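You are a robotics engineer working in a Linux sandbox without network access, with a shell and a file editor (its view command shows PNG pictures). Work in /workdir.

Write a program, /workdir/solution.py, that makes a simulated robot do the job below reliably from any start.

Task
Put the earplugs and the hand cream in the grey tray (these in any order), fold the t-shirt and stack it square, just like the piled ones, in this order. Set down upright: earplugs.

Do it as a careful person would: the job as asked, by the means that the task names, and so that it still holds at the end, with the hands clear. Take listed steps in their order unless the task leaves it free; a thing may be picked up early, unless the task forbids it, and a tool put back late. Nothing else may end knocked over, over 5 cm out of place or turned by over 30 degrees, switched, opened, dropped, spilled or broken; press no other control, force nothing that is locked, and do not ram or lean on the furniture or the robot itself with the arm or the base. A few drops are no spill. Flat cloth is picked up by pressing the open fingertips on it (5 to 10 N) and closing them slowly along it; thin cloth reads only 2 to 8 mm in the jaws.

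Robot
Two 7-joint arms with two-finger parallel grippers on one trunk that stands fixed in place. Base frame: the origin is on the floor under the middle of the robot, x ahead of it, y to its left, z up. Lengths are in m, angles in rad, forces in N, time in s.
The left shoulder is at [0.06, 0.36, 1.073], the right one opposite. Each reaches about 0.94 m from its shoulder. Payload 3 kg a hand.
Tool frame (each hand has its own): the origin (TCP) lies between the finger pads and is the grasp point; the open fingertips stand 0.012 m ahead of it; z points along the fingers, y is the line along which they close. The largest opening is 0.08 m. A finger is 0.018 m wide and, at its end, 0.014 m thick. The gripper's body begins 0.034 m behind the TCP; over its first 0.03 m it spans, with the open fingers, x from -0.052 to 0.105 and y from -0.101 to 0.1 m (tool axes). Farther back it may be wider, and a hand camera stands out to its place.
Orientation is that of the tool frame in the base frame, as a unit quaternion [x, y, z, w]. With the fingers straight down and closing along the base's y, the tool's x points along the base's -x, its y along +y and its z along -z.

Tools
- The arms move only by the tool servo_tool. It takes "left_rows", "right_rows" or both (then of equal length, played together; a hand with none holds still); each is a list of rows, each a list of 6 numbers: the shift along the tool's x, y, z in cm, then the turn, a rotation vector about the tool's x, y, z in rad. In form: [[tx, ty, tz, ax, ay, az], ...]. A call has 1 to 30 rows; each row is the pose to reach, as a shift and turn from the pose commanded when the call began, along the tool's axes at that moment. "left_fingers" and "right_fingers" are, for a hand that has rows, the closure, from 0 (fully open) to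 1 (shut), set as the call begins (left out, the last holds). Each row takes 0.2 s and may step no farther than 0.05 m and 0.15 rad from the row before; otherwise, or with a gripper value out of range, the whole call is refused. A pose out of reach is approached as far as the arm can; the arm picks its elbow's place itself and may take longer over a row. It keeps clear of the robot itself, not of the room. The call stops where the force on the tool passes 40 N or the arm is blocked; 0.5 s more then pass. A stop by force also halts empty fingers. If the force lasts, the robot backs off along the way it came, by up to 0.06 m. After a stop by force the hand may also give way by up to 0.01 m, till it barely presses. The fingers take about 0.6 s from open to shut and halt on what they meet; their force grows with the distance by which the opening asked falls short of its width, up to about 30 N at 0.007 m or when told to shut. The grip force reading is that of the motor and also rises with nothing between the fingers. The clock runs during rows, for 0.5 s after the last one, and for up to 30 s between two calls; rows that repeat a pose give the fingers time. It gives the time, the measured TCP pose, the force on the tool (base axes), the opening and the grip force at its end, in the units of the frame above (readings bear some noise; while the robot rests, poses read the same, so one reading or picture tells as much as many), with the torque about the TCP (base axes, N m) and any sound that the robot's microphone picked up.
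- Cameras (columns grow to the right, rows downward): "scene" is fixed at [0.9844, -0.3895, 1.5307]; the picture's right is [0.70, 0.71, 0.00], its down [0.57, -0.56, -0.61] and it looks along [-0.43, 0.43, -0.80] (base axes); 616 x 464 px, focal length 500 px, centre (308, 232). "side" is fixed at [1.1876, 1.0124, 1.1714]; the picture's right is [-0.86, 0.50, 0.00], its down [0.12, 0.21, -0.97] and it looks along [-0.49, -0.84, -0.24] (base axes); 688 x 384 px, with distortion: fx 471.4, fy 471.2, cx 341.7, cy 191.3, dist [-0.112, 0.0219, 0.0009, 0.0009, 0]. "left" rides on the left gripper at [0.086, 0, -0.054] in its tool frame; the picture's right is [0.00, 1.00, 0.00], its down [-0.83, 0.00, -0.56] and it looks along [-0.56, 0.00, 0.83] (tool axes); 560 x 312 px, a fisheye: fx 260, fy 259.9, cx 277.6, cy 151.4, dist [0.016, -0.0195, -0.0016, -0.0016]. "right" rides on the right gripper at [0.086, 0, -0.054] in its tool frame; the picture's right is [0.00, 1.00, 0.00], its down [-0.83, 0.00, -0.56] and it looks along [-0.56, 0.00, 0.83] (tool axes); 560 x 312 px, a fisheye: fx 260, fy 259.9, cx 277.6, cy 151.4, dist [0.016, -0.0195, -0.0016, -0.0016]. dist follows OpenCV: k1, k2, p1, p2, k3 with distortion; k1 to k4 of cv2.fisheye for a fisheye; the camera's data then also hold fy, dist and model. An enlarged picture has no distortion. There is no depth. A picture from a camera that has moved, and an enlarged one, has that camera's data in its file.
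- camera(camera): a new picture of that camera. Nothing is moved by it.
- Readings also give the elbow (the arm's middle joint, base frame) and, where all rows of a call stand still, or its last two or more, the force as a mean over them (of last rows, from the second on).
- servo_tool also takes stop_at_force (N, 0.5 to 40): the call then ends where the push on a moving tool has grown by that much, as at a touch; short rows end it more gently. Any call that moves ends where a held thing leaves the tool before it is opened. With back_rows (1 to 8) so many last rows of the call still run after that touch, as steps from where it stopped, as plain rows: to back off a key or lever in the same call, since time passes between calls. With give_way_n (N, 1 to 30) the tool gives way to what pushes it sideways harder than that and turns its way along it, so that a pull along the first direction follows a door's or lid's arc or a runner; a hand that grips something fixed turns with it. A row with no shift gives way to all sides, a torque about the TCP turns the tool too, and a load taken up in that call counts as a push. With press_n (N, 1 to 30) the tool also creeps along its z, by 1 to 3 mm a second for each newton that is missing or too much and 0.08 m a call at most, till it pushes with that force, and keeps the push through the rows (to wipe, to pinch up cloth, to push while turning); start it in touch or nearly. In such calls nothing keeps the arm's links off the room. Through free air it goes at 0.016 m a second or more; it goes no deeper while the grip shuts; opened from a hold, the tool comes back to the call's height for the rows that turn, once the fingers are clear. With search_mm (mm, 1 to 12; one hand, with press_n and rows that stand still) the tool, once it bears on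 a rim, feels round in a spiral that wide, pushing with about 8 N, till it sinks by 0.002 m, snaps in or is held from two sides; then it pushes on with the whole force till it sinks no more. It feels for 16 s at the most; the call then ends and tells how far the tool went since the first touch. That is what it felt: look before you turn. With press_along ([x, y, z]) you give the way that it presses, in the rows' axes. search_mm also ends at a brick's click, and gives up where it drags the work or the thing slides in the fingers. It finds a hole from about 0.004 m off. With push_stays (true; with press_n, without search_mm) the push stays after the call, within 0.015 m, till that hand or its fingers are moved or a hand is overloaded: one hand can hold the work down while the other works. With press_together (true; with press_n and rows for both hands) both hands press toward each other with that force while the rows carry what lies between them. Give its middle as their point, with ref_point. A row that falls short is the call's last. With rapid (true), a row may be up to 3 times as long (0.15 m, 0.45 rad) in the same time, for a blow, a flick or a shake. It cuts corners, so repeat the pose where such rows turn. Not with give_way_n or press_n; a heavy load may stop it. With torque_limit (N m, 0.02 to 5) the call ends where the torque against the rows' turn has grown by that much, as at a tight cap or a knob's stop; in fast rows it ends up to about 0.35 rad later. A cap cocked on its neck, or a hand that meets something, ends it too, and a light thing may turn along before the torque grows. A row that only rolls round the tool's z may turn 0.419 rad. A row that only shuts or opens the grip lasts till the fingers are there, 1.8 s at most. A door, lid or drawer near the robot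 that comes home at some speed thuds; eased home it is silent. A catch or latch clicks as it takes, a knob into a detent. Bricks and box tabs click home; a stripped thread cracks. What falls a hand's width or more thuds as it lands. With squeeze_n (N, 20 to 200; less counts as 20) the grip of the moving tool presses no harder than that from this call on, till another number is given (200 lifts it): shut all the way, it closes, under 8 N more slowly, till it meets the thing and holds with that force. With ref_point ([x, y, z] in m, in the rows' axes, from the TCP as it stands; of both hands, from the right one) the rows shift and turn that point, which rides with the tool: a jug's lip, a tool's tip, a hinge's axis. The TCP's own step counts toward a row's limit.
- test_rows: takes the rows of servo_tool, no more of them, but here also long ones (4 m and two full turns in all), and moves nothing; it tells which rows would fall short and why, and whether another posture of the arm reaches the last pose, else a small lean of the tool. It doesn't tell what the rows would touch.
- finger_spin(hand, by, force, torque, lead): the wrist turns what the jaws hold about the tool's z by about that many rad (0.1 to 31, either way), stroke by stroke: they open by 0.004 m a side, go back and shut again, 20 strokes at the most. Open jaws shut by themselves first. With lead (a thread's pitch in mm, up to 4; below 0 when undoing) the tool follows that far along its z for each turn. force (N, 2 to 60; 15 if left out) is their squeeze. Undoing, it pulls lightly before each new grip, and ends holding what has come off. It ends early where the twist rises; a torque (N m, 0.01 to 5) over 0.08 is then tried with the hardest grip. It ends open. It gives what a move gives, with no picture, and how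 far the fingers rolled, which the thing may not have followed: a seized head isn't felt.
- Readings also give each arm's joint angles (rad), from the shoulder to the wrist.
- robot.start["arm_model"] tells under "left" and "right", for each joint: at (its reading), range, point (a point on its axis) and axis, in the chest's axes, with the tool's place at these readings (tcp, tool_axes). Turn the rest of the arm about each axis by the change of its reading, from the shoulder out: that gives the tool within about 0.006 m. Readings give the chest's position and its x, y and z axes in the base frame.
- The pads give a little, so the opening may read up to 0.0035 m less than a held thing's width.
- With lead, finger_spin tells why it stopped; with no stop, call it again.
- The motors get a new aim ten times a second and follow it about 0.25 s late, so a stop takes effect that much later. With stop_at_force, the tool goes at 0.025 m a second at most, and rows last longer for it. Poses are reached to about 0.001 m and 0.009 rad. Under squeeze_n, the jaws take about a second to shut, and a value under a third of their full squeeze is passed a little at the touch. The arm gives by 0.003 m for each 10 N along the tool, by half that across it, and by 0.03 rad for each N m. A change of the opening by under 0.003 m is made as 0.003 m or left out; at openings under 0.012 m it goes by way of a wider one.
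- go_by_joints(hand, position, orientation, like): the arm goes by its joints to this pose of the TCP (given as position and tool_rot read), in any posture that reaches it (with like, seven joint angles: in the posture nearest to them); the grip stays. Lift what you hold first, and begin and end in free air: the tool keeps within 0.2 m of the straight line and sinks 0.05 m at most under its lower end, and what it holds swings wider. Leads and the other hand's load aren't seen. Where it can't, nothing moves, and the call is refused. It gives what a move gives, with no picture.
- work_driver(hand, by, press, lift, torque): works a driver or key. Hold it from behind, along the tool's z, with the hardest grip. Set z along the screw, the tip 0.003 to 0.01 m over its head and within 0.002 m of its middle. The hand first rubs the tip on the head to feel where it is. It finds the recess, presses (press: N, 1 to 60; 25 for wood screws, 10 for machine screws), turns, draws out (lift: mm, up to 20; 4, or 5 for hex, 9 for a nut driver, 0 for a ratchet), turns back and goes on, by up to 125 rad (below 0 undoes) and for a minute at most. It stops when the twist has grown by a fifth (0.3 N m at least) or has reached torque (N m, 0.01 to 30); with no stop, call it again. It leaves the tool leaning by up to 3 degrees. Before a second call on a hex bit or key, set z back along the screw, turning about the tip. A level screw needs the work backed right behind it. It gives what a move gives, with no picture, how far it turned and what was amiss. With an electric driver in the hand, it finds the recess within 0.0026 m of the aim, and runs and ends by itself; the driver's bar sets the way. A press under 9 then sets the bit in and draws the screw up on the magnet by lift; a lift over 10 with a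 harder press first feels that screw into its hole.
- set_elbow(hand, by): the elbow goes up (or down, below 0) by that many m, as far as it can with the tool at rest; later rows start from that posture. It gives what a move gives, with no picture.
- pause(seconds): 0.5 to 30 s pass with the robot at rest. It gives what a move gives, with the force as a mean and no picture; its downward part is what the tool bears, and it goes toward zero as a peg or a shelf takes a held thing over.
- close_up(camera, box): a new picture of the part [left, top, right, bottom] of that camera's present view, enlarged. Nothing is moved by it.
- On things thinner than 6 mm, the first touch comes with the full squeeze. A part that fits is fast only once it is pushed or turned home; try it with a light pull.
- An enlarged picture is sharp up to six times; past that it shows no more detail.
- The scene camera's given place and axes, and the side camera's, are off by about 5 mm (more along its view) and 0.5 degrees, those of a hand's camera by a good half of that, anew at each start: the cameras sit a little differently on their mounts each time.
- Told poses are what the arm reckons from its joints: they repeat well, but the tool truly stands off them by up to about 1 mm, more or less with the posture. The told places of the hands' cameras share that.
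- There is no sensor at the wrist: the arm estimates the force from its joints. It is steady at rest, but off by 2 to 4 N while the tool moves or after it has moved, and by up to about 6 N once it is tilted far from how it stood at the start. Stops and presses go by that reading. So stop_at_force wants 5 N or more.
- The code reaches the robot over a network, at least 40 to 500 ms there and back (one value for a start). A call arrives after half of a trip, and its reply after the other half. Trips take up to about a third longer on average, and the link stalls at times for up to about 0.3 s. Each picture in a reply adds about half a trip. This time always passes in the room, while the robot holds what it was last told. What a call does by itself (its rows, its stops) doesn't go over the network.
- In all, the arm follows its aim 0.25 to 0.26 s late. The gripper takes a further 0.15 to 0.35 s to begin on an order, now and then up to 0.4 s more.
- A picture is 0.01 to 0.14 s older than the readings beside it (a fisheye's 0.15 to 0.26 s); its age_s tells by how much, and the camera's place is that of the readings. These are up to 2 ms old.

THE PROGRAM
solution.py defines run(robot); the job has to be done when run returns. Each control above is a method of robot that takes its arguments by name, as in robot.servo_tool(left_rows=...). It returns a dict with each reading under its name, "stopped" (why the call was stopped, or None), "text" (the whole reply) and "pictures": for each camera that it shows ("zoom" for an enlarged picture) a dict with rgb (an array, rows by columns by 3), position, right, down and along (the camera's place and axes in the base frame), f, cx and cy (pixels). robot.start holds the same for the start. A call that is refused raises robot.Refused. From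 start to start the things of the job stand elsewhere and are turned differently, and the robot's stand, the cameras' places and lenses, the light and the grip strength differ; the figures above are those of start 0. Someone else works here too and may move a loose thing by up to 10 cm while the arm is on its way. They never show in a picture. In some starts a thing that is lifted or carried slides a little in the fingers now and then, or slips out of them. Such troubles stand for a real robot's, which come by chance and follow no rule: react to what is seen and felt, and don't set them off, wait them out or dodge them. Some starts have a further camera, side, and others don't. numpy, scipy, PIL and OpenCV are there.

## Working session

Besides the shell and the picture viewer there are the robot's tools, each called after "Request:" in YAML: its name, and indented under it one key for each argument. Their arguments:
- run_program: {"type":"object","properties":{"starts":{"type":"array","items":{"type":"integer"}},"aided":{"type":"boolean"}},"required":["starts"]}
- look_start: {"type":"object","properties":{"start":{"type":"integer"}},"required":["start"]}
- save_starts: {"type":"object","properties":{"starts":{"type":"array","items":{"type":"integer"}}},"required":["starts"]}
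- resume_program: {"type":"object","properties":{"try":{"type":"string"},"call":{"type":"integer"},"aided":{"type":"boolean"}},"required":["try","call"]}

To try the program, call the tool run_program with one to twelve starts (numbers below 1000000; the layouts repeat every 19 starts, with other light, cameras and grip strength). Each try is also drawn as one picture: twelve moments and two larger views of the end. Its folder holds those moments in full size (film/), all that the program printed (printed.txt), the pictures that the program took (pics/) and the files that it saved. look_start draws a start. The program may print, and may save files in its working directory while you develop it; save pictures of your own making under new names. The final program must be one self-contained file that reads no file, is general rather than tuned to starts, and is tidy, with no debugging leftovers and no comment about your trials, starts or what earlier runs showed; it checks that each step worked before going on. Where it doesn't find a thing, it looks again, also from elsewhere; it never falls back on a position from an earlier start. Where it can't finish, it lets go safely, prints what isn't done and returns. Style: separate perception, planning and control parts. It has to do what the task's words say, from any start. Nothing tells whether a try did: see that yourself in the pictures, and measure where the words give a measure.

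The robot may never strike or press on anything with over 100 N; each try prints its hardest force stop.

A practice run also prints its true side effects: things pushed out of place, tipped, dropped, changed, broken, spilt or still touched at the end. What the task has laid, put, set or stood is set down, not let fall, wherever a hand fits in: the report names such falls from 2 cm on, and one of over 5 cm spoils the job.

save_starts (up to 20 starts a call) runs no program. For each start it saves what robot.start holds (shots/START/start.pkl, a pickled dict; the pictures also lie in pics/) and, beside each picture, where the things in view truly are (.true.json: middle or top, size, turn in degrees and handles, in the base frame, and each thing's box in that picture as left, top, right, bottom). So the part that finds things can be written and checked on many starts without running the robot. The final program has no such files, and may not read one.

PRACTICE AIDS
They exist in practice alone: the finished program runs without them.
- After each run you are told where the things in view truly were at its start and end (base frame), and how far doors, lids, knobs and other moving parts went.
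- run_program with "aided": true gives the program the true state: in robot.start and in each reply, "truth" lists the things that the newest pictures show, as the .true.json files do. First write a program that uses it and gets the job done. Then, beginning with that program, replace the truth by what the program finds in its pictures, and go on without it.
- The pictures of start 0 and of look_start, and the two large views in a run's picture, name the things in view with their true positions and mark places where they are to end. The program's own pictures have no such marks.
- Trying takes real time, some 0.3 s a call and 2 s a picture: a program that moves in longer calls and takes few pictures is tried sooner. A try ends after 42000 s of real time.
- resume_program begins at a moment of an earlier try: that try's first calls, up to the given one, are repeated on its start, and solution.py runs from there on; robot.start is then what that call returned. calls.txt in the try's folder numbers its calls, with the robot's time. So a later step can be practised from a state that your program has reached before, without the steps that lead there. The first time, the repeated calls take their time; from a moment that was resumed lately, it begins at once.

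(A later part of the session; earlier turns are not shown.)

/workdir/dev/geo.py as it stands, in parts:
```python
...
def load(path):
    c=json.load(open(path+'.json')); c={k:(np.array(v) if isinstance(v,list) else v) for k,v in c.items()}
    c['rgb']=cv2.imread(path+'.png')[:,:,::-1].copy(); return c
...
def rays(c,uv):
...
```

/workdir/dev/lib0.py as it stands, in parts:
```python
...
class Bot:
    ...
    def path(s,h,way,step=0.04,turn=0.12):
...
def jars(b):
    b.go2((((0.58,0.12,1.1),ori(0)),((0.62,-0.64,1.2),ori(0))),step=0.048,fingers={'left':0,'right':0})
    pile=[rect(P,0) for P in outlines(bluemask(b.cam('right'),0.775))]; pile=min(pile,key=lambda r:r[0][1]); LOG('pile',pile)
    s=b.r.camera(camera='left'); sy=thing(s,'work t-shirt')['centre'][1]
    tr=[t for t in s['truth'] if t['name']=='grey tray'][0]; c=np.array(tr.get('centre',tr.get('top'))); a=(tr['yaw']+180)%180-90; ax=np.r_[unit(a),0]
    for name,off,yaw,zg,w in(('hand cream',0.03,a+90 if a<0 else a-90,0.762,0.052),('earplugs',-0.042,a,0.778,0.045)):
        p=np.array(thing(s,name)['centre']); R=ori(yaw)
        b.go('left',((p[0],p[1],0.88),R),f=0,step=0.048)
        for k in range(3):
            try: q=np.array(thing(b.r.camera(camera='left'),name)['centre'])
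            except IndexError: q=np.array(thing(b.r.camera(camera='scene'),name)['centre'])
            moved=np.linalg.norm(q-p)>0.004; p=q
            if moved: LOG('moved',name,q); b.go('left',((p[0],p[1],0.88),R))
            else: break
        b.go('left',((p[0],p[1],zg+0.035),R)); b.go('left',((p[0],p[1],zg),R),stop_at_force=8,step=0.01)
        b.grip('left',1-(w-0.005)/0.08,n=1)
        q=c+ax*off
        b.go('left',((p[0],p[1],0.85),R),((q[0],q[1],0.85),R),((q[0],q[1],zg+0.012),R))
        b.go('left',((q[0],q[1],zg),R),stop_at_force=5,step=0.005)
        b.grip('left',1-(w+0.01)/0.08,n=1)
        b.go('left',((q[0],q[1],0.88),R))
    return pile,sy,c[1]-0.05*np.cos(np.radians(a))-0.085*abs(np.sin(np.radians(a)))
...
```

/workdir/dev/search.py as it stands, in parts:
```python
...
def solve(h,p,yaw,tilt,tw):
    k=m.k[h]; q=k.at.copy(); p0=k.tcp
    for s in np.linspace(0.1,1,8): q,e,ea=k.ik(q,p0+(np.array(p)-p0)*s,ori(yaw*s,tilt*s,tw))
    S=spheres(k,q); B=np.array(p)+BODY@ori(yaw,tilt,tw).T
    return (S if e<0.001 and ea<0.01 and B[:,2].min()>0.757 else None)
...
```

View /workdir/v/m.png

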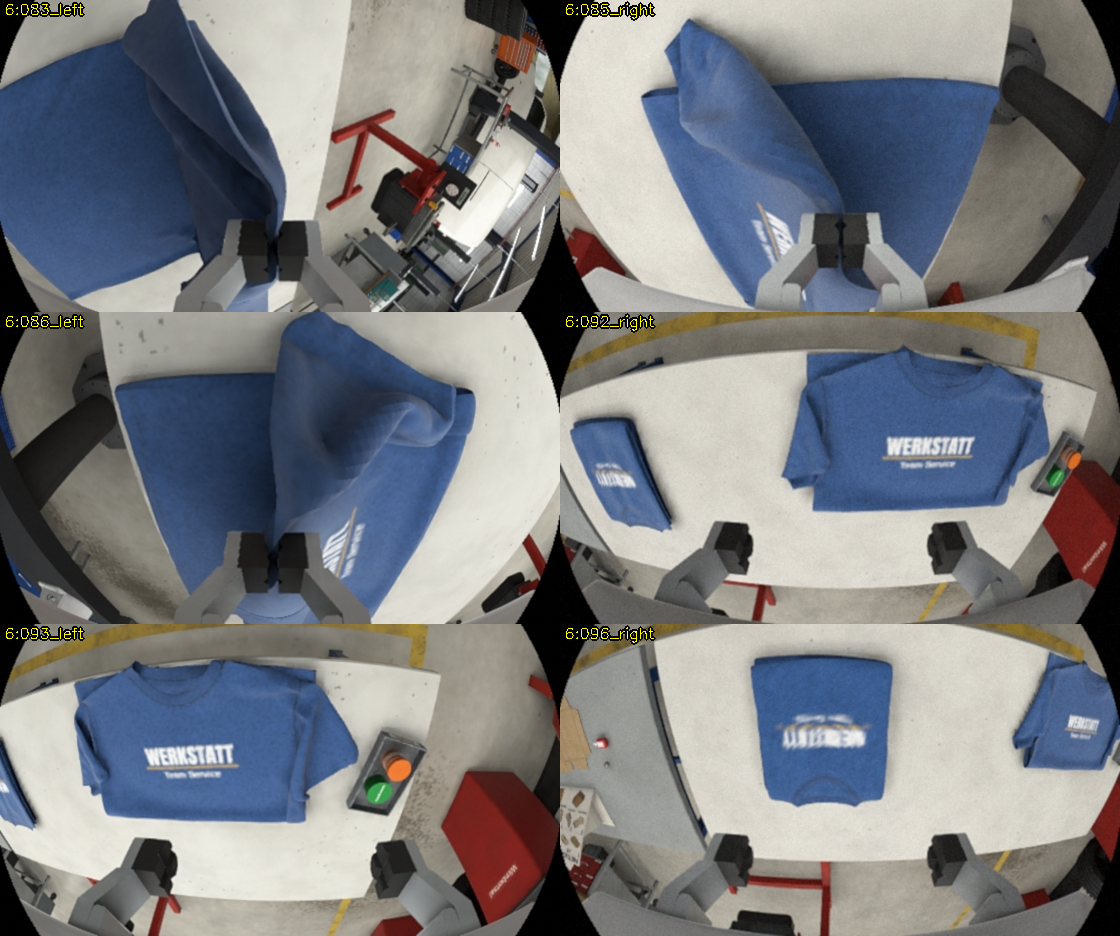

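```bash
mkdir -p /workdir/src; cd /workdir/src; cat > a_base.py <<'E'
"""Put two jars into a tray, then fold a t-shirt and stack it on a pile of folded ones.

The shirt is spread by its cuffs, turned over by its hem, folded in half by its shoulders and
folded in thirds as it is laid on the pile. That takes both hands and a clear table, so the tray
is slid aside and the pile is slid within reach of both arms; both are put back afterwards.

Lengths are in metres, in the base frame; angles on the table are in degrees from x towards y.
"""
from collections import namedtuple

import cv2
import numpy as np
from scipy.spatial.transform import Rotation

HANDS = ("left", "right")
SHOULDER = {"left": np.array([0.06, 0.36, 1.073]), "right": np.array([0.06, -0.36, 1.073])}
FINGERTIP = 0.012
FULL_OPENING = 0.08

Pose = namedtuple("Pose", "point axes")
Place = namedtuple("Place", "centre angle")
Bench = namedtuple("Bench", "z front left")
Jar = namedtuple("Jar", "name colour radius height grip slot turn")
Pile = namedtuple("Pile", "place length width")
Corner = namedtuple("Corner", "point turn inward index")
Swing = namedtuple("Swing", "rows pace poses")

# grip: height of the grasp; slot: place along the tray; turn: hand's yaw against the tray.
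JARS = (Jar("hand cream", "green", 0.026, 0.030, grip=0.022, slot=-0.015, turn=-90),
        Jar("earplugs", "orange", 0.0225, 0.047, grip=0.037, slot=0.046, turn=0))
TRAY_LENGTH, TRAY_WIDTH, TRAY_HEIGHT, TRAY_WALL = 0.17, 0.10, 0.025, 0.003
ROUGH_BENCH_HEIGHT = 0.74
ROUGH_PILE_HEIGHT = 0.035


class Trouble(Exception):
    """A step did not work."""


# ------------------------------------------------------------------------------------ geometry

def unit(angle):
    angle = np.radians(angle)
    return np.stack([np.cos(angle), np.sin(angle)], -1)


def heading(vector):
    vector = np.asarray(vector)
    return np.degrees(np.arctan2(vector[..., 1], vector[..., 0]))


def wrap(angle, period=360):
    return (angle + period / 2) % period - period / 2


def cross(a, b):
    return a[..., 0] * b[..., 1] - a[..., 1] * b[..., 0]


def distance(a, b):
    return np.linalg.norm(np.subtract(a, b), axis=-1)


def lifted(xy, z):
    xy = np.asarray(xy, float)
    return np.concatenate([xy, np.full(xy.shape[:-1] + (1,), z)], -1)


def spot(place, along, across):
    """The point that lies so far along and to the left of a place."""
    along, across = np.asarray(along)[..., None], np.asarray(across)[..., None]
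    return place.centre + along * unit(place.angle) + across * unit(place.angle + 90)


def local(place, points):
    """The inverse of spot: distances along and to the left."""
    offset = np.asarray(points) - place.centre
    return offset @ unit(place.angle), offset @ unit(place.angle + 90)


def rectangle(place, length, width):
    return spot(place, np.array([1, -1, -1, 1]) * length / 2, np.array([1, 1, -1, -1]) * width / 2)


E
cat > b_see.py <<'E'
# ---------------------------------------------------------------------------------- perception

class Picture:
    """A hand camera's picture, as maps that are positive where a colour shows."""

    def __init__(self, data, opening, z):
        self.data = data
        self.eye = np.asarray(data["position"], float)
        rgb = data["rgb"].astype(np.float32) + 3
        self.maps = {"seen": self._clear_view(opening).astype(np.float32), "rgb": rgb}
        table = self.sample("rgb", lifted(Grid((0.56, 1.1), (-0.9, 0.5), 0.01).points, z)).reshape(-1, 3)
        table = table[np.isfinite(table[:, 0])]
        if len(table) < 20:
            table = rgb.reshape(-1, 3)
        white = np.median(table[table.sum(1) >= np.percentile(table.sum(1), 70)], 0)
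        red, green, blue = np.moveaxis(rgb / white, -1, 0)
        self.maps["blue"] = np.minimum(blue - 1.45 * red, blue - 1.1 * green)
        self.maps["orange"] = np.minimum(red - 1.2 * green, red - 1.5 * blue)
        self.maps["green"] = np.minimum(green - 1.35 * red, green - 1.2 * blue)
        self.maps["light"] = (red + green + blue) / 3

    def _clear_view(self, opening):
        """The pixels that lie inside the lens circle and are not hidden by the fingers."""
        data = self.data
        rows, columns = np.indices(data["rgb"].shape[:2])
        u, v = (columns - data["cx"]) / data["f"], (rows - data["cy"]) / data["f"]
        between_fingers = (abs(u) < 4 * opening - 0.06) & (v < 0.48)
        return (np.hypot(u, v) < 1.04) & ((v < 0.2) | between_fingers) & (rows > 0)

    def pixels(self, points):
        data, offset = self.data, points - self.eye
        x, y, z = (offset @ np.asarray(data[axis]) for axis in ("right", "down", "along"))
        radius = np.hypot(x, y) + 1e-9
        angle = np.minimum(np.arctan2(radius, z), 1.3)
        scale = angle * np.polyval([*data["dist"][::-1], 1], angle ** 2) / radius
        return data["cx"] + data["f"] * x * scale, data["cy"] + data["fy"] * y * scale

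    def sample(self, name, points):
        """A map's values at a two-dimensional array of points; nan where they are out of view."""
        u, v = (c.astype(np.float32) for c in self.pixels(points))
        values = cv2.remap(self.maps[name].astype(np.float32), u, v, cv2.INTER_LINEAR)
        values[cv2.remap(self.maps["seen"], u, v, cv2.INTER_LINEAR) < 0.99] = np.nan
        return values

    def shadow(self, points, z):
        """Where points appear on the level plane at height z."""
        offset = points - self.eye
        return (self.eye + offset * (z - self.eye[2]) / offset[..., 2:])[..., :2]


class Grid:
    """A raster over a part of the table, with x along its rows and y down its columns."""

    def __init__(self, xs, ys, cell):
        self.origin, self.cell = np.array([xs[0], ys[0]]), cell
        self.points = np.stack(np.meshgrid(np.arange(*xs, cell), np.arange(*ys, cell)), -1)
        self.x, self.y = self.points[..., 0], self.points[..., 1]

    @classmethod
    def around(cls, centre, reach, cell):
        return cls((centre[0] - reach, centre[0] + reach), (centre[1] - reach, centre[1] + reach), cell)

    def view(self, pictures, name, z):
        """A map seen from above; the nearest camera counts most."""
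        total, weights = 0, 1e-12
        for picture in pictures:
            values = picture.sample(name, lifted(self.points, z))
            weight = np.isfinite(values) * np.exp(-distance(self.points, picture.eye[:2]) / 0.06)
            total, weights = total + weight * np.nan_to_num(values), weights + weight
        return np.where(weights > 1e-11, total / weights, np.nan)

    def hull(self, points):
        """The mask of the points' convex hull."""
        corners = cv2.convexHull(np.round((points - self.origin) / self.cell * 16).astype(np.int32))
        return cv2.fillConvexPoly(np.zeros(self.x.shape, np.uint8), corners, 1, shift=4) > 0

    def _disc(self, size):
        return cv2.getStructuringElement(cv2.MORPH_ELLIPSE, (int(size / self.cell) | 1,) * 2)

    def opened(self, mask, size):
        return cv2.morphologyEx(mask.astype(np.uint8), cv2.MORPH_OPEN, self._disc(size)) > 0

    def grown(self, mask, by):
        return cv2.dilate(mask.astype(np.uint8), self._disc(2 * by)) > 0

    def outlines(self, mask, least_area):
        """The anticlockwise outlines of a mask's patches, largest first."""
        found = cv2.findContours(mask.astype(np.uint8), cv2.RETR_EXTERNAL, cv2.CHAIN_APPROX_NONE)[0]
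        found = [self.origin + self.cell * contour[::-1, 0] for contour in found]
        return sorted((line for line in found if area(line) > least_area), key=area, reverse=True)


def area(outline):
    return cross(outline, np.roll(outline, -1, 0)).sum() / 2


def bounding_box(outline):
    """The smallest rectangle around an outline: its place, length and width."""
    centre, (length, width), angle = cv2.minAreaRect(outline.astype(np.float32))
    if width > length:
        length, width, angle = width, length, angle + 90
    return Place(np.array(centre), wrap(angle, 180)), length, width


def climb(score, start, steps, rounds=5):
    """The parameters near start with the best score, by a search with halving steps."""
    best, top = np.array(start, float), score(start)
    moves = np.vstack([np.diag(steps), -np.diag(steps)])
    for _ in range(rounds):
        for _ in range(20):
            scores = [score(best + move) for move in moves]
            if max(scores) <= top:
                break
            best, top = best + moves[np.argmax(scores)], max(scores)
        moves = moves / 2
    return best


def find_bench(pictures, z):
    """The table's front and left edges, where its bright top ends."""
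    grid = Grid((0.35, 1.0), (-0.4, 0.9), 0.003)
    bright = grid.opened(grid.view(pictures, "light", z) > 0.86, 0.03)
    tops = grid.outlines(bright, 0.05)
    if not tops:
        return None
    top = grid.hull(tops[0])
    rows, columns = top.sum(1) > 0.5 * top.sum(1).max(), top.sum(0) > 0.5 * top.sum(0).max()
    return Bench(z, grid.x[0, columns].min(), grid.y[rows, 0].max())


def bench_grid(bench, cell):
    return Grid((bench.front + 0.004, 1.1), (-1.05, bench.left - 0.004), cell)


def find_bare_spot(pictures, bench):
    """The bare spot near the left arm that lies farthest from every thing on the table."""
    grid = bench_grid(bench, 0.005)
    taken = grid.opened(~(grid.view(pictures, "light", bench.z) > 0.8), 0.015)
    room = cv2.distanceTransform((~taken).astype(np.uint8), cv2.DIST_L2, 3) * grid.cell
    handy = (grid.x > bench.front + 0.03) & (grid.y < bench.left - 0.03)
    handy &= distance(grid.points, SHOULDER["left"][:2]) < 0.76
    return grid.points.reshape(-1, 2)[np.argmax(room * handy)]


def find_jar(picture, bench, jar):
    """A jar's centre and whether it looks upright, or None."""
    wide = Grid((bench.front - 0.03, 1.1), (-0.5, bench.left + 0.05), 0.002)
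    middle = bench.z + jar.height / 2
    mask = wide.grown(wide.opened(wide.view([picture], jar.colour, middle) > 0.02, 0.006), 0.006)
    patches = [line for line in wide.outlines(mask, 1.5 * jar.radius ** 2) if area(line) < 0.012]
    if not patches:
        return None
    grid = Grid.around(patches[0].mean(0), 0.08, 0.001)
    colour = grid.view([picture], jar.colour, middle)
    coloured = grid.opened(colour > 0, 0.003)
    if not coloured.any():
        return None
    evidence = np.where(grid.hull(grid.points[coloured]), 1, -0.6) * np.isfinite(colour)
    ring = jar.radius * unit(np.arange(0, 360, 15))

    def silhouette(centre, heights=(0.002, jar.height)):
        rims = np.vstack([lifted(centre + ring, bench.z + height) for height in heights])
        return grid.hull(picture.shadow(rims, middle))

    centre = climb(lambda c: evidence[silhouette(c)].sum(), grid.points[coloured].mean(0), [0.008] * 2)
    lid, whole = silhouette(centre, [jar.height]), silhouette(centre)
    if np.isfinite(colour[whole]).mean() < 0.7:
        return None
    lid_seen = coloured[lid & np.isfinite(colour)].mean()
    return centre, lid_seen > 0.8 and (coloured & ~whole).sum() < 0.15 * whole.sum()


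def tray_evidence(picture, bench, grid):
    """1 where dark grey shows on the table, -1 where it is bare and 0 where that is unknown."""
    light = grid.view([picture], "light", bench.z)
    coloured = np.any([grid.view([picture], name, bench.z) > 0 for name in ("blue", "orange", "green")], 0)
    known = np.isfinite(light) & ~grid.grown(grid.opened(coloured, 0.006), 0.008)
    known &= (grid.x > bench.front + 0.004) & (grid.y < bench.left - 0.004)
    return np.where(known, np.clip((0.76 - light) / 0.1, -1, 1), 0)


def find_tray(picture, bench, guess=None):
    """The tray's place, or None. With a guess, a view of a part of it is enough."""
    if guess is None:
        wide = bench_grid(bench, 0.003)
        patches = wide.outlines(wide.grown(wide.opened(tray_evidence(picture, bench, wide) > 0, 0.009), 0.006), 0.004)
        found = [find_tray(picture, bench, bounding_box(patch)[0]) for patch in patches[:3]]
        return next((place for place in found if place), None)
    grid = Grid.around(guess.centre, 0.2, 0.0015)
    evidence = tray_evidence(picture, bench, grid)

    def silhouette(values):
        rim = rectangle(Place(values[:2], values[2]), TRAY_LENGTH, TRAY_WIDTH)
        return grid.hull(np.vstack([rim, picture.shadow(lifted(rim, bench.z + TRAY_HEIGHT), bench.z)]))

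    def score(values):
        inside = silhouette(np.asarray(values))
        return np.maximum(evidence[inside], -0.5).sum() - 300 * distance(values[:2], guess.centre)

    values = climb(score, [*guess.centre, guess.angle], [0.012, 0.012, 8])
    inside = silhouette(values)
    around = grid.grown(inside, 0.015) & ~grid.grown(inside, 0.005)
    dark, bare = evidence > 0, evidence < -0.9
    if dark[inside].mean() < 0.15 or bare[inside].mean() > 0.1 or dark[around].mean() > 0.12:
        return None
    return Place(values[:2], wrap(values[2], 180))


def cloth_outlines(pictures, bench, height, grid=None, pile=None):
    """The outlines of the blue cloth, seen at a height above the table, without the pile."""
    grid = grid or Grid((bench.front - 0.05, 1.15), (-1.05, 0.6), 0.002)
    mask = grid.view(pictures, "blue", bench.z + height) > 0
    if pile:
        top = lifted(rectangle(pile.place, pile.length + 0.04, pile.width + 0.02), bench.z + ROUGH_PILE_HEIGHT)
        seen = [picture.shadow(top, bench.z + height) for picture in pictures[-1:]]
        mask &= ~grid.hull(np.vstack([top[:, :2], *seen]))
    return grid.outlines(grid.opened(mask, 2.5 * grid.cell), 0.01)


def fit_pile(picture, bench, guess, height=ROUGH_PILE_HEIGHT, resize=False):
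    """Fit a pile's rectangle to the edges of the cloth; gives the pile and the share that fits."""
    (centre, angle), length, width = guess
    share = 0
    for reach in (0.07, 0.045, 0.03, 0.02):
        offsets = np.arange(-reach, reach, 0.001)
        slopes, misses = [], []
        for side, (depth, span) in enumerate([(length, width), (width, length)] * 2):
            edge = Place(centre + unit(angle + 90 * side) * depth / 2, angle + 90 * side)
            stations = np.linspace(-0.42, 0.42, 15)
            stations = span * (stations[abs(stations) > 0.28] if side == 0 else stations)
            faces_camera = local(edge, picture.eye[:2])[0] > 0
            points = lifted(spot(edge, offsets[None], stations[:, None]), bench.z + (0.008 if faces_camera else height))
            for station, blue in zip(stations, picture.sample("blue", points)):
                ends = [i for i in np.flatnonzero((blue[:-1] > 0) & (blue[1:] <= 0))
                        if (blue[max(i - 8, 0):i] > 0).all() and not (blue[i + 1:i + 8] > 0).any()]
                if ends:
                    slopes.append([*unit(edge.angle), -station, resize * (1 - side % 2) / 2, resize * (side % 2) / 2])
                    misses.append(min(offsets[ends] + 0.0005, key=abs))
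        if len(misses) < 15:
            return guess, 0
        slopes, misses, weights = np.array(slopes), np.array(misses), np.ones(len(misses))
        for _ in range(15):
            change = np.linalg.solve(slopes.T * weights @ slopes + 1e-6 * np.eye(5), slopes.T * weights @ misses)
            weights = 1 / (1 + ((slopes @ change - misses) / 0.004) ** 2)
        centre, angle = centre + change[:2], angle + np.degrees(change[2])
        length, width, share = length + change[3], width + change[4], (weights > 0.3).sum() / 51
    return Pile(Place(centre, angle), length, width), share


def follow_pile(picture, bench, guess, height=ROUGH_PILE_HEIGHT):
    """A pile of known size near where it is expected, or None."""
    centre, angle = guess.place
    starts = [Place(centre + shift, angle + turn) for shift, turn in
              [(0, 0), (0, 20), (0, -20)] + [(0.07 * unit(way), 0) for way in (0, 90, 180, 270)]]
    best, best_share = None, 0.5
    for start in starts:
        pile, share = fit_pile(picture, bench, guess._replace(place=start), height)
        if share > best_share:
            best, best_share = pile, share
        if share > 0.8:
            break
    return best


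def find_pile(picture, bench):
    """The pile: the patch of cloth that fills a rectangle. Its angle points to the collar."""
    for outline in cloth_outlines([picture], bench, ROUGH_PILE_HEIGHT):
        place, length, width = bounding_box(outline)
        if area(outline) > 0.85 * length * width and 0.2 < width and length < 0.45:
            along, across = local(place, outline)
            middle = along[abs(across) < 0.02]
            if middle.max() + middle.min() > 0:
                place = place._replace(angle=wrap(place.angle + 180))
            pile, share = fit_pile(picture, bench, Pile(place, length, width), resize=True)
            if share > 0.6:
                return pile
    return None


def evenly(outline, spacing=0.002):
    """An outline, lightly smoothed, with evenly spaced points."""
    smooth = np.mean([np.roll(outline, shift, 0) for shift in range(-2, 3)], 0)
    closed = np.vstack([smooth, smooth[:1]])
    way = np.r_[0, np.cumsum(distance(closed[1:], closed[:-1]))]
    stations = np.arange(0, way[-1], spacing)
    return np.stack([np.interp(stations, way, closed[:, axis]) for axis in (0, 1)], -1)


def corners(line, scale, least_turn):
    """The convex corners of an evenly spaced outline, judged over legs of the given length."""
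    leg = max(2, round(scale / distance(line[0], line[1])))
    before, after = line - np.roll(line, leg, 0), np.roll(line, -leg, 0) - line
    turn = wrap(heading(after) - heading(before))
    peak = np.max([np.roll(turn, shift) for shift in range(-leg, leg + 1)], 0)
    return [Corner(line[i], turn[i], heading(before[i]) + turn[i] / 2 + 90, i)
            for i in np.flatnonzero((turn >= peak) & (turn > least_turn))]


def corner_pairs(line, found, shortest, longest):
    """Pairs of corners on the side facing the robot, with the outline's depth between them."""
    for left in found:
        for right in found:
            span = right.point - left.point
            if shortest < np.linalg.norm(span) < longest and abs(wrap(heading(span) + 90)) < 30:
                place = Place((left.point + right.point) / 2, wrap(heading(span) + 90))
                between = np.roll(line, -left.index, 0)[:(right.index - left.index) % len(line)]
                yield place, np.linalg.norm(span), local(place, between)[0]


def find_cuffs(outline):
    """The two cuffs of the dropped shirt: the corner nearest to the robot and the one beside it."""
    line = evenly(outline, 0.001)
    blunt = corners(line, 0.03, 55)
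    if not blunt:
        return None
    first = min(blunt, key=lambda corner: corner.point[0])
    beside = [corner for corner in corners(line, 0.009, 30) if 0.07 < distance(corner.point, first.point) < 0.16]
    if not beside:
        return None
    return sorted([first, max(beside, key=lambda corner: corner.turn)], key=lambda corner: -corner.point[1])


def find_hem(outline):
    """The straight edge that faces the robot: the place of its middle and its length."""
    line = evenly(outline)
    edges = [(place, length) for place, length, depth in corner_pairs(line, corners(line, 0.04, 50), 0.38, 0.56)
             if abs(depth).max() < 0.025]
    return min(edges, key=lambda edge: edge[0].centre[0], default=None)


def find_collar(outline):
    """The place midway between the collar's two tips, with the angle that points down the shirt."""
    line = evenly(outline)
    necks = [place for place, _, depth in corner_pairs(line, corners(line, 0.02, 25), 0.12, 0.19)
             if 0.007 < depth.max() < 0.06 and depth.min() > -0.006]
    return min(necks, key=lambda place: place.centre[0], default=None)


def extent(outline, place, across, band=0.006):
    """How far along a place the outline begins and ends at a distance to its left."""
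    along, side = local(place, outline)
    along = along[abs(side - across) < band]
    return (along.min(), along.max()) if len(along) else (np.nan, np.nan)


def find_print(pictures, outline, z):
    """The place of the white lettering on the shirt's chest, or None."""
    grid = Grid.around(outline.mean(0), 0.25, 0.002)
    inside = ~grid.grown(~grid.hull(outline), 0.035)
    white = grid.opened(grid.view(pictures, "light", z) > 0.75, 0.004) & inside
    patches = grid.outlines(grid.grown(white, 0.01), 0.004)
    if not patches:
        return None
    place = bounding_box(patches[0])[0]
    return place._replace(angle=wrap(place.angle + 90, 180))


E
cat > /workdir/dev/see.py <<'E'
import sys,json,glob,os,time; sys.path.insert(0,'/workdir/dev')
import geo
for f in ('a_base','b_see'): exec(compile(open(f'/workdir/src/{f}.py').read(),f,'exec'))
np.set_printoptions(precision=3,suppress=True,linewidth=160)
def P(path,opening=0.08): return Picture(geo.load(path),opening,0.74)
def RP(run,s,n,opening=0.08): return P(sorted(glob.glob(f'/workdir/runs/{run}_start{s}/pics/{n}*.png'))[0][:-4],opening)
def truth(s):
    T={}
    for f in glob.glob(f'/workdir/shots/{s}/pics/*.true.json'):
        for t in json.load(open(f))['things']: T[t['name']]=t
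    return T
ctr=lambda t:np.array(t.get('centre',t.get('top')))[:2]
E
cd /workdir; cat > /tmp/t1.py <<'E'
exec(open('/workdir/dev/see.py').read())
E=[];tt=0
for s in list(range(19))+list(range(100,140)):
    T=truth(s); L,R=P(f'shots/{s}/pics/000_left'),P(f'shots/{s}/pics/000_right'); d=T['work t-shirt']['centre'][1]+0.291
    t0=time.time(); b=find_bench([L,R],0.74); tr=find_tray(L,b); js=[find_jar(L,b,j) for j in JARS]; sp=find_bare_spot([L,R],b); tt+=time.time()-t0
    e=[b.front-0.54,b.left-0.49-d]+([*(tr.centre-ctr(T['grey tray'])),wrap(tr.angle-T['grey tray']['yaw']-90,180)/1000] if tr else [np.nan]*3)
    for j,r in zip(JARS,js): e+=[*(r[0]-ctr(T[j.name])),r[1]/1000] if r else [np.nan]*3
    e=np.array(e)*1000; E.append(e)
    if not np.all(abs(e)<9) or e[7]+e[10]<2: print(s,np.round(e,1),np.round(L.eye,2))
print(np.nanmean(E,0),np.nanstd(E,0),tt/59,sp)
E
python3 /tmp/t1.py
```

```text
0 [ 2.   2.   nan  nan  nan -3.1  0.4  1.  -3.6  1.8  1. ] [0.47 0.26 1.1 ]
1 [ 5.   6.  -0.6 -1.2 -0.   nan  nan  nan  2.4  0.8  1. ] [0.43 0.3  1.12]
2 [ 5.   5.   nan  nan  nan -3.5  3.6  1.  -3.9  2.4  1. ] [0.44 0.21 1.08]
4 [ -1.   -5.  -13.2  -3.4   0.1 -13.2  -1.2   1.   37.5 539.4   0. ] [0.39 0.27 1.08]
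5 [  2.   10.   -7.8   2.8  -1.   -2.7   4.    1.  150.4 518.6   0. ] [0.5  0.33 1.05]
6 [ -4.    4.  -15.4  -2.3  -0.  -10.7  -2.2   1.  160.3 621.7   0. ] [0.46 0.1  1.1 ]
7 [  5.    8.    nan   nan   nan   1.6  -4.1   1.  191.1 521.6   0. ] [0.48 0.16 1.09]
8 [ -1.    8.  -14.1   4.8   1.4  -6.    8.9   1.   27.2 517.6   0. ] [0.45 0.15 1.07]
9 [ -1.   -2.  -12.   -4.6   0.4  -4.4  -7.4   0.   -3.   -6.6   1. ] [0.4  0.21 1.13]
10 [-1.  10.   nan  nan  nan  0.2  0.3  1.  -1.5  2.3  1. ] [0.57 0.22 1.06]
11 [5.  8.  1.6 2.4 0.1 nan nan nan 1.2 0.6 1. ] [0.42 0.24 1.07]
12 [ 2.   5.   nan  nan  nan -4.6  1.3  1.  -4.1  1.2  1. ] [0.5  0.28 1.14]
13 [ 5.   8.   nan  nan  nan -1.9 -4.   1.  -5.9 -7.4  1. ] [0.56 0.26 1.05]
14 [ 2.  10.   nan  nan  nan -3.1  2.2  1.  -3.8  3.1  1. ] [0.48 0.24 1.1 ]
15 [ 2.   6.   nan  nan  nan -2.5  2.   1.  -1.4  2.5  1. ] [0.53 0.33 1.11]
16 [   5.  -253.    -7.8   -2.3    0.5   -2.8   -2.6    1.    -2.5   -2.7    1. ] [0.41 0.2  1.07]
17 [   2.  -449.     nan    nan    nan   -7.8    0.7    1.     0.8   -4.9    0. ] [0.53 0.31 1.06]
100 [ 5.   4.   nan  nan  nan -2.7  0.9  1.  -0.6  1.2  1. ] [0.47 0.33 1.07]
101 [155.    4.    4.3   5.   -5.    1.4   2.9   1.    nan   nan   nan] [0.6  0.16 1.13]
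102 [  62.  -277.    -4.5   -4.     3.5    1.4    1.     1.     0.8   -0.2    1. ] [0.45 0.15 1.05]
104 [ 2.   4.  -9.8  1.9 -0.3 -5.5  1.9  1.  -2.4  0.8  1. ] [0.55 0.23 1.15]
105 [  2.   -8.   -9.   -6.9   0.7  -4.8  -7.3   1.   92.5 467.1   0. ] [0.41 0.13 1.06]
106 [ 2.   5.  -4.5  1.4 -0.3 -1.1 -0.3  1.   4.2 -7.6  0. ] [0.49 0.23 1.1 ]
107 [ 5.   5.   nan  nan  nan -1.2  1.5  1.   2.3 -0.2  1. ] [0.49 0.18 1.12]
108 [ 2.   5.   nan  nan  nan -2.2 -3.1  1.  -0.4 -5.1  1. ] [0.47 0.28 1.12]
110 [ 2.   0.   nan  nan  nan -2.9 -3.7  1.  -2.  -3.9  1. ] [0.53 0.27 1.1 ]
111 [ 2.  11.   nan  nan  nan -1.8 -2.8  1.  -1.7 -3.9  1. ] [0.52 0.29 1.09]
112 [  2.   16.    nan   nan   nan  -1.3   0.7   1.  166.1 512.2   0. ] [0.44 0.26 1.13]
114 [-1.  -1.   nan  nan  nan  nan  nan  nan -6.  -0.1  1. ] [0.4  0.23 1.06]
115 [  5.   12.    0.3   4.2  -0.3   3.    2.9   1.   31.1 513.4   0. ] [0.41 0.2  1.09]
116 [14.   8.   nan  nan  nan -4.4 -2.9  1.  -3.1 -0.1  1. ] [0.56 0.23 1.13]
117 [  2.   -2.  -11.2  -3.1  -0.3  -5.3  -1.    1.   -2.1  -2.2   1. ] [0.42 0.16 1.11]
118 [ -1.    4.  -10.3   3.3  -0.   -5.2   1.8   1.    3.4 536.1   0. ] [0.38 0.27 1.07]
119 [  5.    7.  -11.4  -0.8  -1.6  -2.    2.5   1.    0.3   0.8   1. ] [0.39 0.31 1.09]
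120 [11.  -2.  -1.6 -1.5  0.7  2.7  3.   1.   3.7  4.8  1. ] [0.59 0.14 1.11]
122 [  2.   -1.  -11.5   2.7   0.2  -3.9   4.2   1.   -3.9   1.9   1. ] [0.54 0.25 1.09]
124 [ 14.   10.    nan   nan   nan   2.8  -1.3   1.  239.2 504.7   0. ] [0.58 0.18 1.05]
125 [ -1.    8.  -10.3  -2.2   0.   -7.2  -2.3   1.   -2.6  -4.7   1. ] [0.46 0.2  1.11]
126 [5.  8.  nan nan nan 1.3 1.  1.  1.4 0.5 1. ] [0.55 0.22 1.15]
127 [ 5.  11.   nan  nan  nan  0.   4.2  1.   2.6  5.2  1. ] [0.47 0.23 1.1 ]
129 [  5.    6.   -2.7  -2.8   0.   -1.8  -2.4   1.  144.6 467.1   0. ] [0.41 0.21 1.1 ]
130 [ 2.   2.   nan  nan  nan  2.2 -3.4  1.   2.1 -3.5  1. ] [0.4  0.24 1.13]
131 [  2.    7.   -7.3  -0.2  -0.2  -0.7  -0.    1.   49.8 484.4   0. ] [0.38 0.29 1.08]
133 [   5.     5.   -15.1 -835.3   87.3    1.5   -2.2    1.     2.6   -2.5    1. ] [0.41 0.14 1.15]
134 [  2.    0.  -15.1  -2.   -0.3 -12.3   2.1   1.  109.8 526.2   0. ] [0.46 0.22 1.12]
135 [14.   5.   nan  nan  nan  7.7 -2.1  1.   8.6 -2.1  1. ] [0.56 0.24 1.1 ]
137 [ 2.   4.  -9.7  1.5 -0.3 -7.6  0.9  1.  -5.5  2.5  1. ] [0.47 0.33 1.14]
138 [  5.  -71.    nan   nan   nan  -0.5  -0.4   1.    0.4  -1.3   1. ] [0.43 0.33 1.08]
[  6.983 -13.39   -6.279 -23.582   2.431  -1.716  -0.344   0.982  24.168 115.117   0.741] [ 21.131  75.825   5.594 137.23   14.393   4.182   2.928   0.132  56.238 217.12    0.438] 0.12592334666494595 [0.579 0.465]
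```

```bash
cd /workdir; cat > /tmp/t2.py <<'E'
exec(open('/workdir/dev/see.py').read())
g=Grid((0.45,1.1),(-0.4,0.75),0.003); ims=[]
for s in (0,10,16,17,102,138,137,128):
    L,R=P(f'shots/{s}/pics/000_left'),P(f'shots/{s}/pics/000_right')
    v=np.nan_to_num(g.view([L],'light',0.74)).T[::-1,::-1]
    i=cv2.applyColorMap(np.clip((v-0.4)/0.7*255,0,255).astype(np.uint8),cv2.COLORMAP_JET).copy(); cv2.putText(i,str(s),(4,14),0,0.5,(255,255,255),1); ims.append(i)
bar=cv2.applyColorMap(np.tile(np.linspace(0,255,ims[0].shape[1]),(ims[0].shape[0],1)).astype(np.uint8),cv2.COLORMAP_JET)
for k in np.arange(0.4,1.1,0.1): cv2.putText(bar,f'{k:.1f}',(int((k-0.4)/0.7*bar.shape[1]),30),0,0.5,(0,0,0),1)
ims.append(bar)
cv2.imwrite('v/m.png',np.vstack([np.hstack(ims[k:k+3]) for k in (0,3,6)]))
E
python3 /tmp/t2.py
```

```text
(no output)
```

View /workdir/v/m.png

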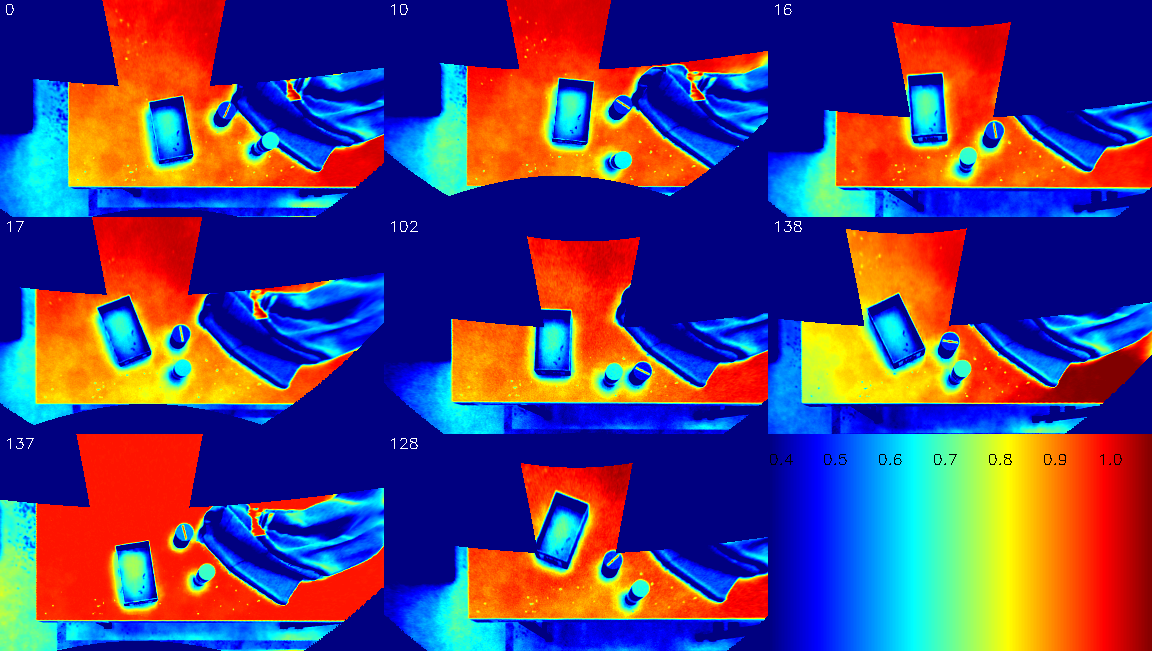

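```bash
cd /workdir; cat > /tmp/t2.py <<'E'
exec(open('/workdir/dev/see.py').read())
ims=[]
for s,f in ((6,'shots/6/pics/000_left'),(10,'shots/10/pics/000_left'),(137,'shots/137/pics/000_left'),(6,'runs/023_start6/pics/029_left'),(3,'runs/023_start3/pics/028_left'),(6,'runs/023_start6/pics/017_left')):
    T=truth(s)['grey tray']; L=P(f); c=ctr(T); g=Grid.around(c,0.13,0.0006)
    L.maps['seen'][:]=1
    v=np.nan_to_num(L.sample('rgb',lifted(g.points,0.765)))[...,::-1].clip(0,255).astype(np.uint8).copy()
    for p in rectangle(Place(c,T['yaw']+90),0.17,0.10): cv2.circle(v,tuple(int(k) for k in (p-g.origin)/g.cell),2,(0,0,255),-1)
    ims.append(v.transpose(1,0,2)[::-1,::-1][:430,:430])
cv2.imwrite('v/m.png',np.vstack([np.hstack(ims[k:k+3]) for k in (0,3)]))
E
python3 /tmp/t2.py
```

```text
(no output)
```

View /workdir/v/m.png

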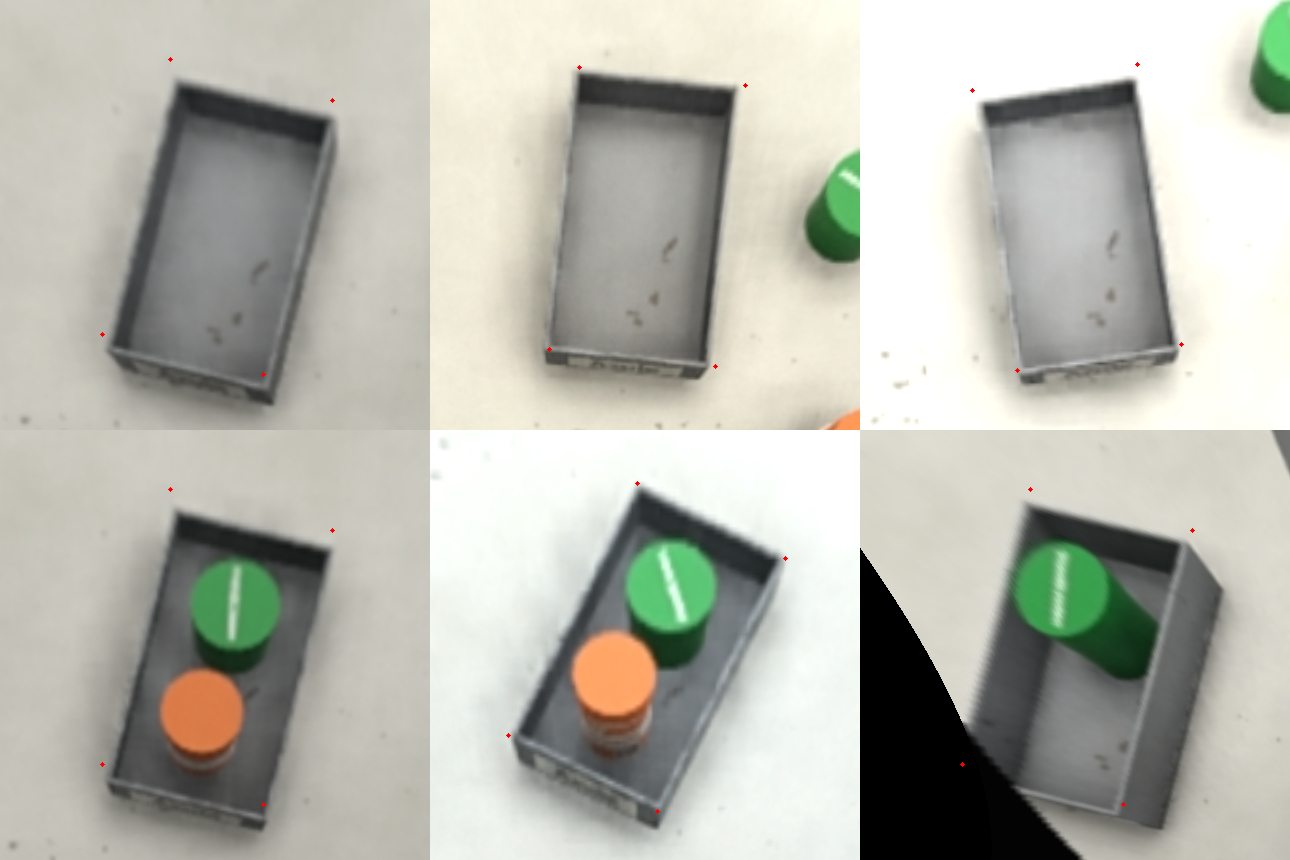

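```bash
cd /workdir; cat > /tmp/t3.py <<'E'
exec(open('/workdir/dev/see.py').read())
import pickle
S=list(range(19))+list(range(100,140)); M={}; ims=[]
def pads(p):
    L=p.maps['light']; out=[]
    for u0,u1 in((120,230),(325,435)):
        w=L[195:295,u0:u1]; m=cv2.morphologyEx((w<0.3).astype(np.uint8),cv2.MORPH_OPEN,np.ones((7,7),np.uint8))
        n,lab,st,c=cv2.connectedComponentsWithStats(m); k=1+np.argmax(st[1:,4]); out.append([c[k,0]+u0,c[k,1]+195,st[k,4],st[k,0]+u0,st[k,0]+u0+st[k,2],st[k,1]+195])
    return np.array(out)
for s in S:
    for h in HANDS:
        p=P(f'shots/{s}/pics/000_{h}'); M[s,h]=pads(p)
        if s in(6,10,137,128,101,134): ims.append(p.data['rgb'][190:300,110:450,::-1])
A=np.array(list(M.values())); print(np.median(A,0),A.std(0)); print(np.percentile(A[:,:,2],[0,5,25,75,95,100]))
cv2.imwrite('v/m.png',cv2.resize(np.vstack([np.hstack(ims[k:k+2]) for k in range(0,12,2)]),None,fx=1.8,fy=1.8,interpolation=cv2.INTER_CUBIC))
E
python3 /tmp/t3.py
```

```text
[[ 168.736  239.351 1192.     148.     187.     220.   ]
 [ 387.443  242.763 1325.5    369.     408.     221.   ]] [[  5.027   4.996 124.336   6.254   4.483   6.145]
 [  5.281   5.387 185.575   4.696   5.889   4.562]]
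[ 945.   1059.   1157.75 1366.5  1622.25 1902.  ]
```

View /workdir/v/m.png

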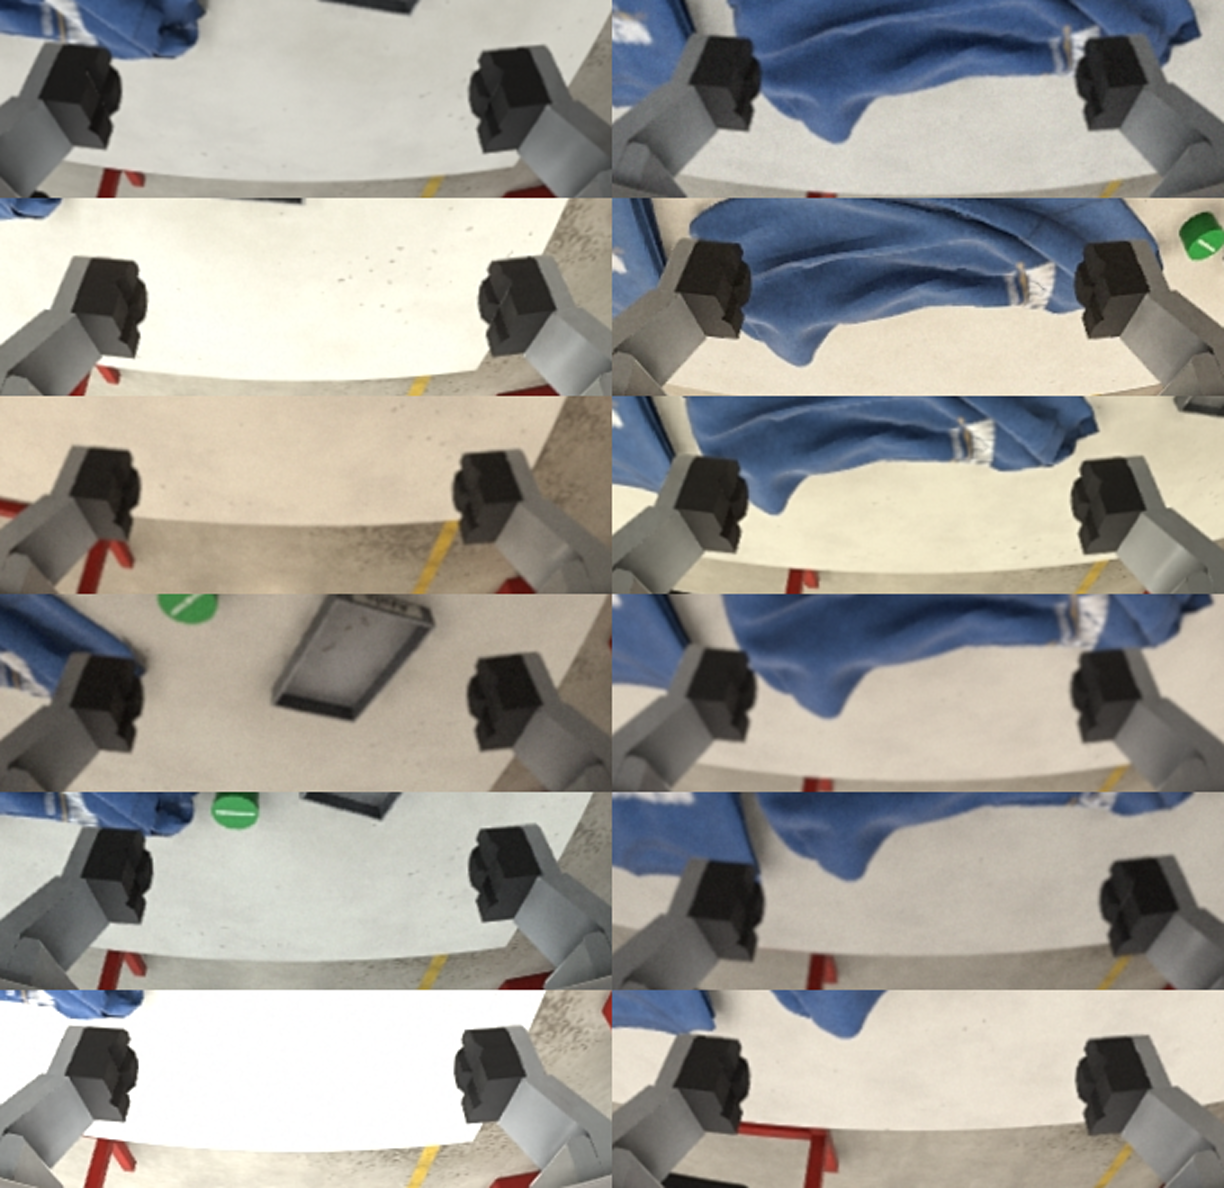

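```bash
cd /workdir; cat > /tmp/t3.py <<'E'
exec(open('/workdir/dev/see.py').read())
S=list(range(19))+list(range(100,140)); M={}
def pads(p):
    v=p.data['rgb'].max(2).astype(np.float32); v=v/np.percentile(v[100:200],90); out=[]
    for side,(u0,u1) in((-1,(120,230)),(1,(325,435))):
        w=cv2.resize(v[195:275,u0:u1],None,fx=4,fy=4,interpolation=cv2.INTER_LINEAR); m=cv2.morphologyEx((w<0.33).astype(np.uint8),cv2.MORPH_OPEN,np.ones((25,25),np.uint8))
        n,lab,st,c=cv2.connectedComponentsWithStats(m); k=1+np.argmax(st[1:,4]); r,cc=np.nonzero(lab==k)
        inner=cc.max() if side<0 else cc.min(); top=np.median([np.argmax(lab[:,inner+side*j]==k) for j in range(50,90,4)])
        out.append([inner/4+u0,top/4+195])
    return np.array(out)
X=[];Y=[];PP={}
for s in S:
    T=truth(s)
    for h in HANDS:
        p=P(f'shots/{s}/pics/000_{h}'); M[s,h]=pads(p); PP[s,h]=p
A=np.array(list(M.values())); print(np.median(A,0),A.std(0)); print('roll',np.percentile(A[:,0,1]-A[:,1,1],[0,5,50,95,100]),'gap',np.percentile(A[:,1,0]-A[:,0,0],[0,5,50,95,100]))
m0=np.median(A,0); E0=[];E1=[]
for (s,h),m in M.items():
    p=PP[s,h]; T=truth(s); b=Bench(0.74,0.54,0.49+T['work t-shirt']['centre'][1]+0.291-0.06); c=p.data
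    ray=lambda uv:geo.rays(c,uv); rho=0.04/abs(ray(m0)@c['right']).mean()
    Q=p.eye+ray(m0)*rho; d=ray(m); N=np.eye(3)-d[:,:,None]*d[:,None]; eye=np.linalg.solve(N.sum(0),np.einsum('kij,kj->i',N,Q))
    e0=p.eye.copy()
    for j in JARS:
        if distance(ctr(T[j.name]),e0[:2])>0.36: continue
        p.eye=e0; r0=find_jar(p,b,j); p.eye=eye; r1=find_jar(p,b,j)
        if r0 and r1 and r0[1] and distance(r0[0],ctr(T[j.name]))<0.03: E0.append(r0[0]-ctr(T[j.name])); E1.append(r1[0]-ctr(T[j.name]))
E0=np.array(E0)*1e3;E1=np.array(E1)*1e3; print(rho,len(E0),E0.mean(0),E0.std(0),abs(E0).max(0),'->',E1.mean(0),E1.std(0),abs(E1).max(0))
Q=(Q-e0); print('nominal pads in camera axes',[Q@c[k] for k in('right','down','along')])
E
python3 /tmp/t3.py
```

```text
[[186.625 220.688]
 [369.25  221.438]] [[4.48  4.812]
 [4.693 4.604]]
roll [-11.25   -2.506  -0.125   1.375   2.125] gap [171.75  174.463 182.625 190.    196.5  ]
0.11794258356669556 127 [-0.766 -0.112] [3.712 3.37 ] [10.652  8.319] -> [0.766 4.936] [15.513 51.987] [173.377 588.132]
nominal pads in camera axes [array([-0.04,  0.04]), array([0.03 , 0.031]), array([0.107, 0.107])]b_see:169: RuntimeWarning: Mean of empty slice.
numpy/_core/_methods.py:144: RuntimeWarning: invalid value encountered in scalar divide
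  ret = ret.dtype.type(ret / rcount)
```

```bash
cd /workdir; sed -i 's/if r0 and r1 and r0\[1\] and distance(r0\[0\],ctr(T\[j.name\]))<0.03:/if r0 and r1 and r0[1] and r1[1] and distance(r0[0],ctr(T[j.name]))<0.03 and abs(m[0,1]-m[1,1])<2.5:/' /tmp/t3.py; python3 /tmp/t3.py 2>&1 | grep -- '->'
```

```text
0.11794258356669556 116 [-0.643  0.052] [3.728 3.28 ] [10.652  8.319] -> [-0.639  0.38 ] [2.096 1.777] [7.199 6.75 ]
```

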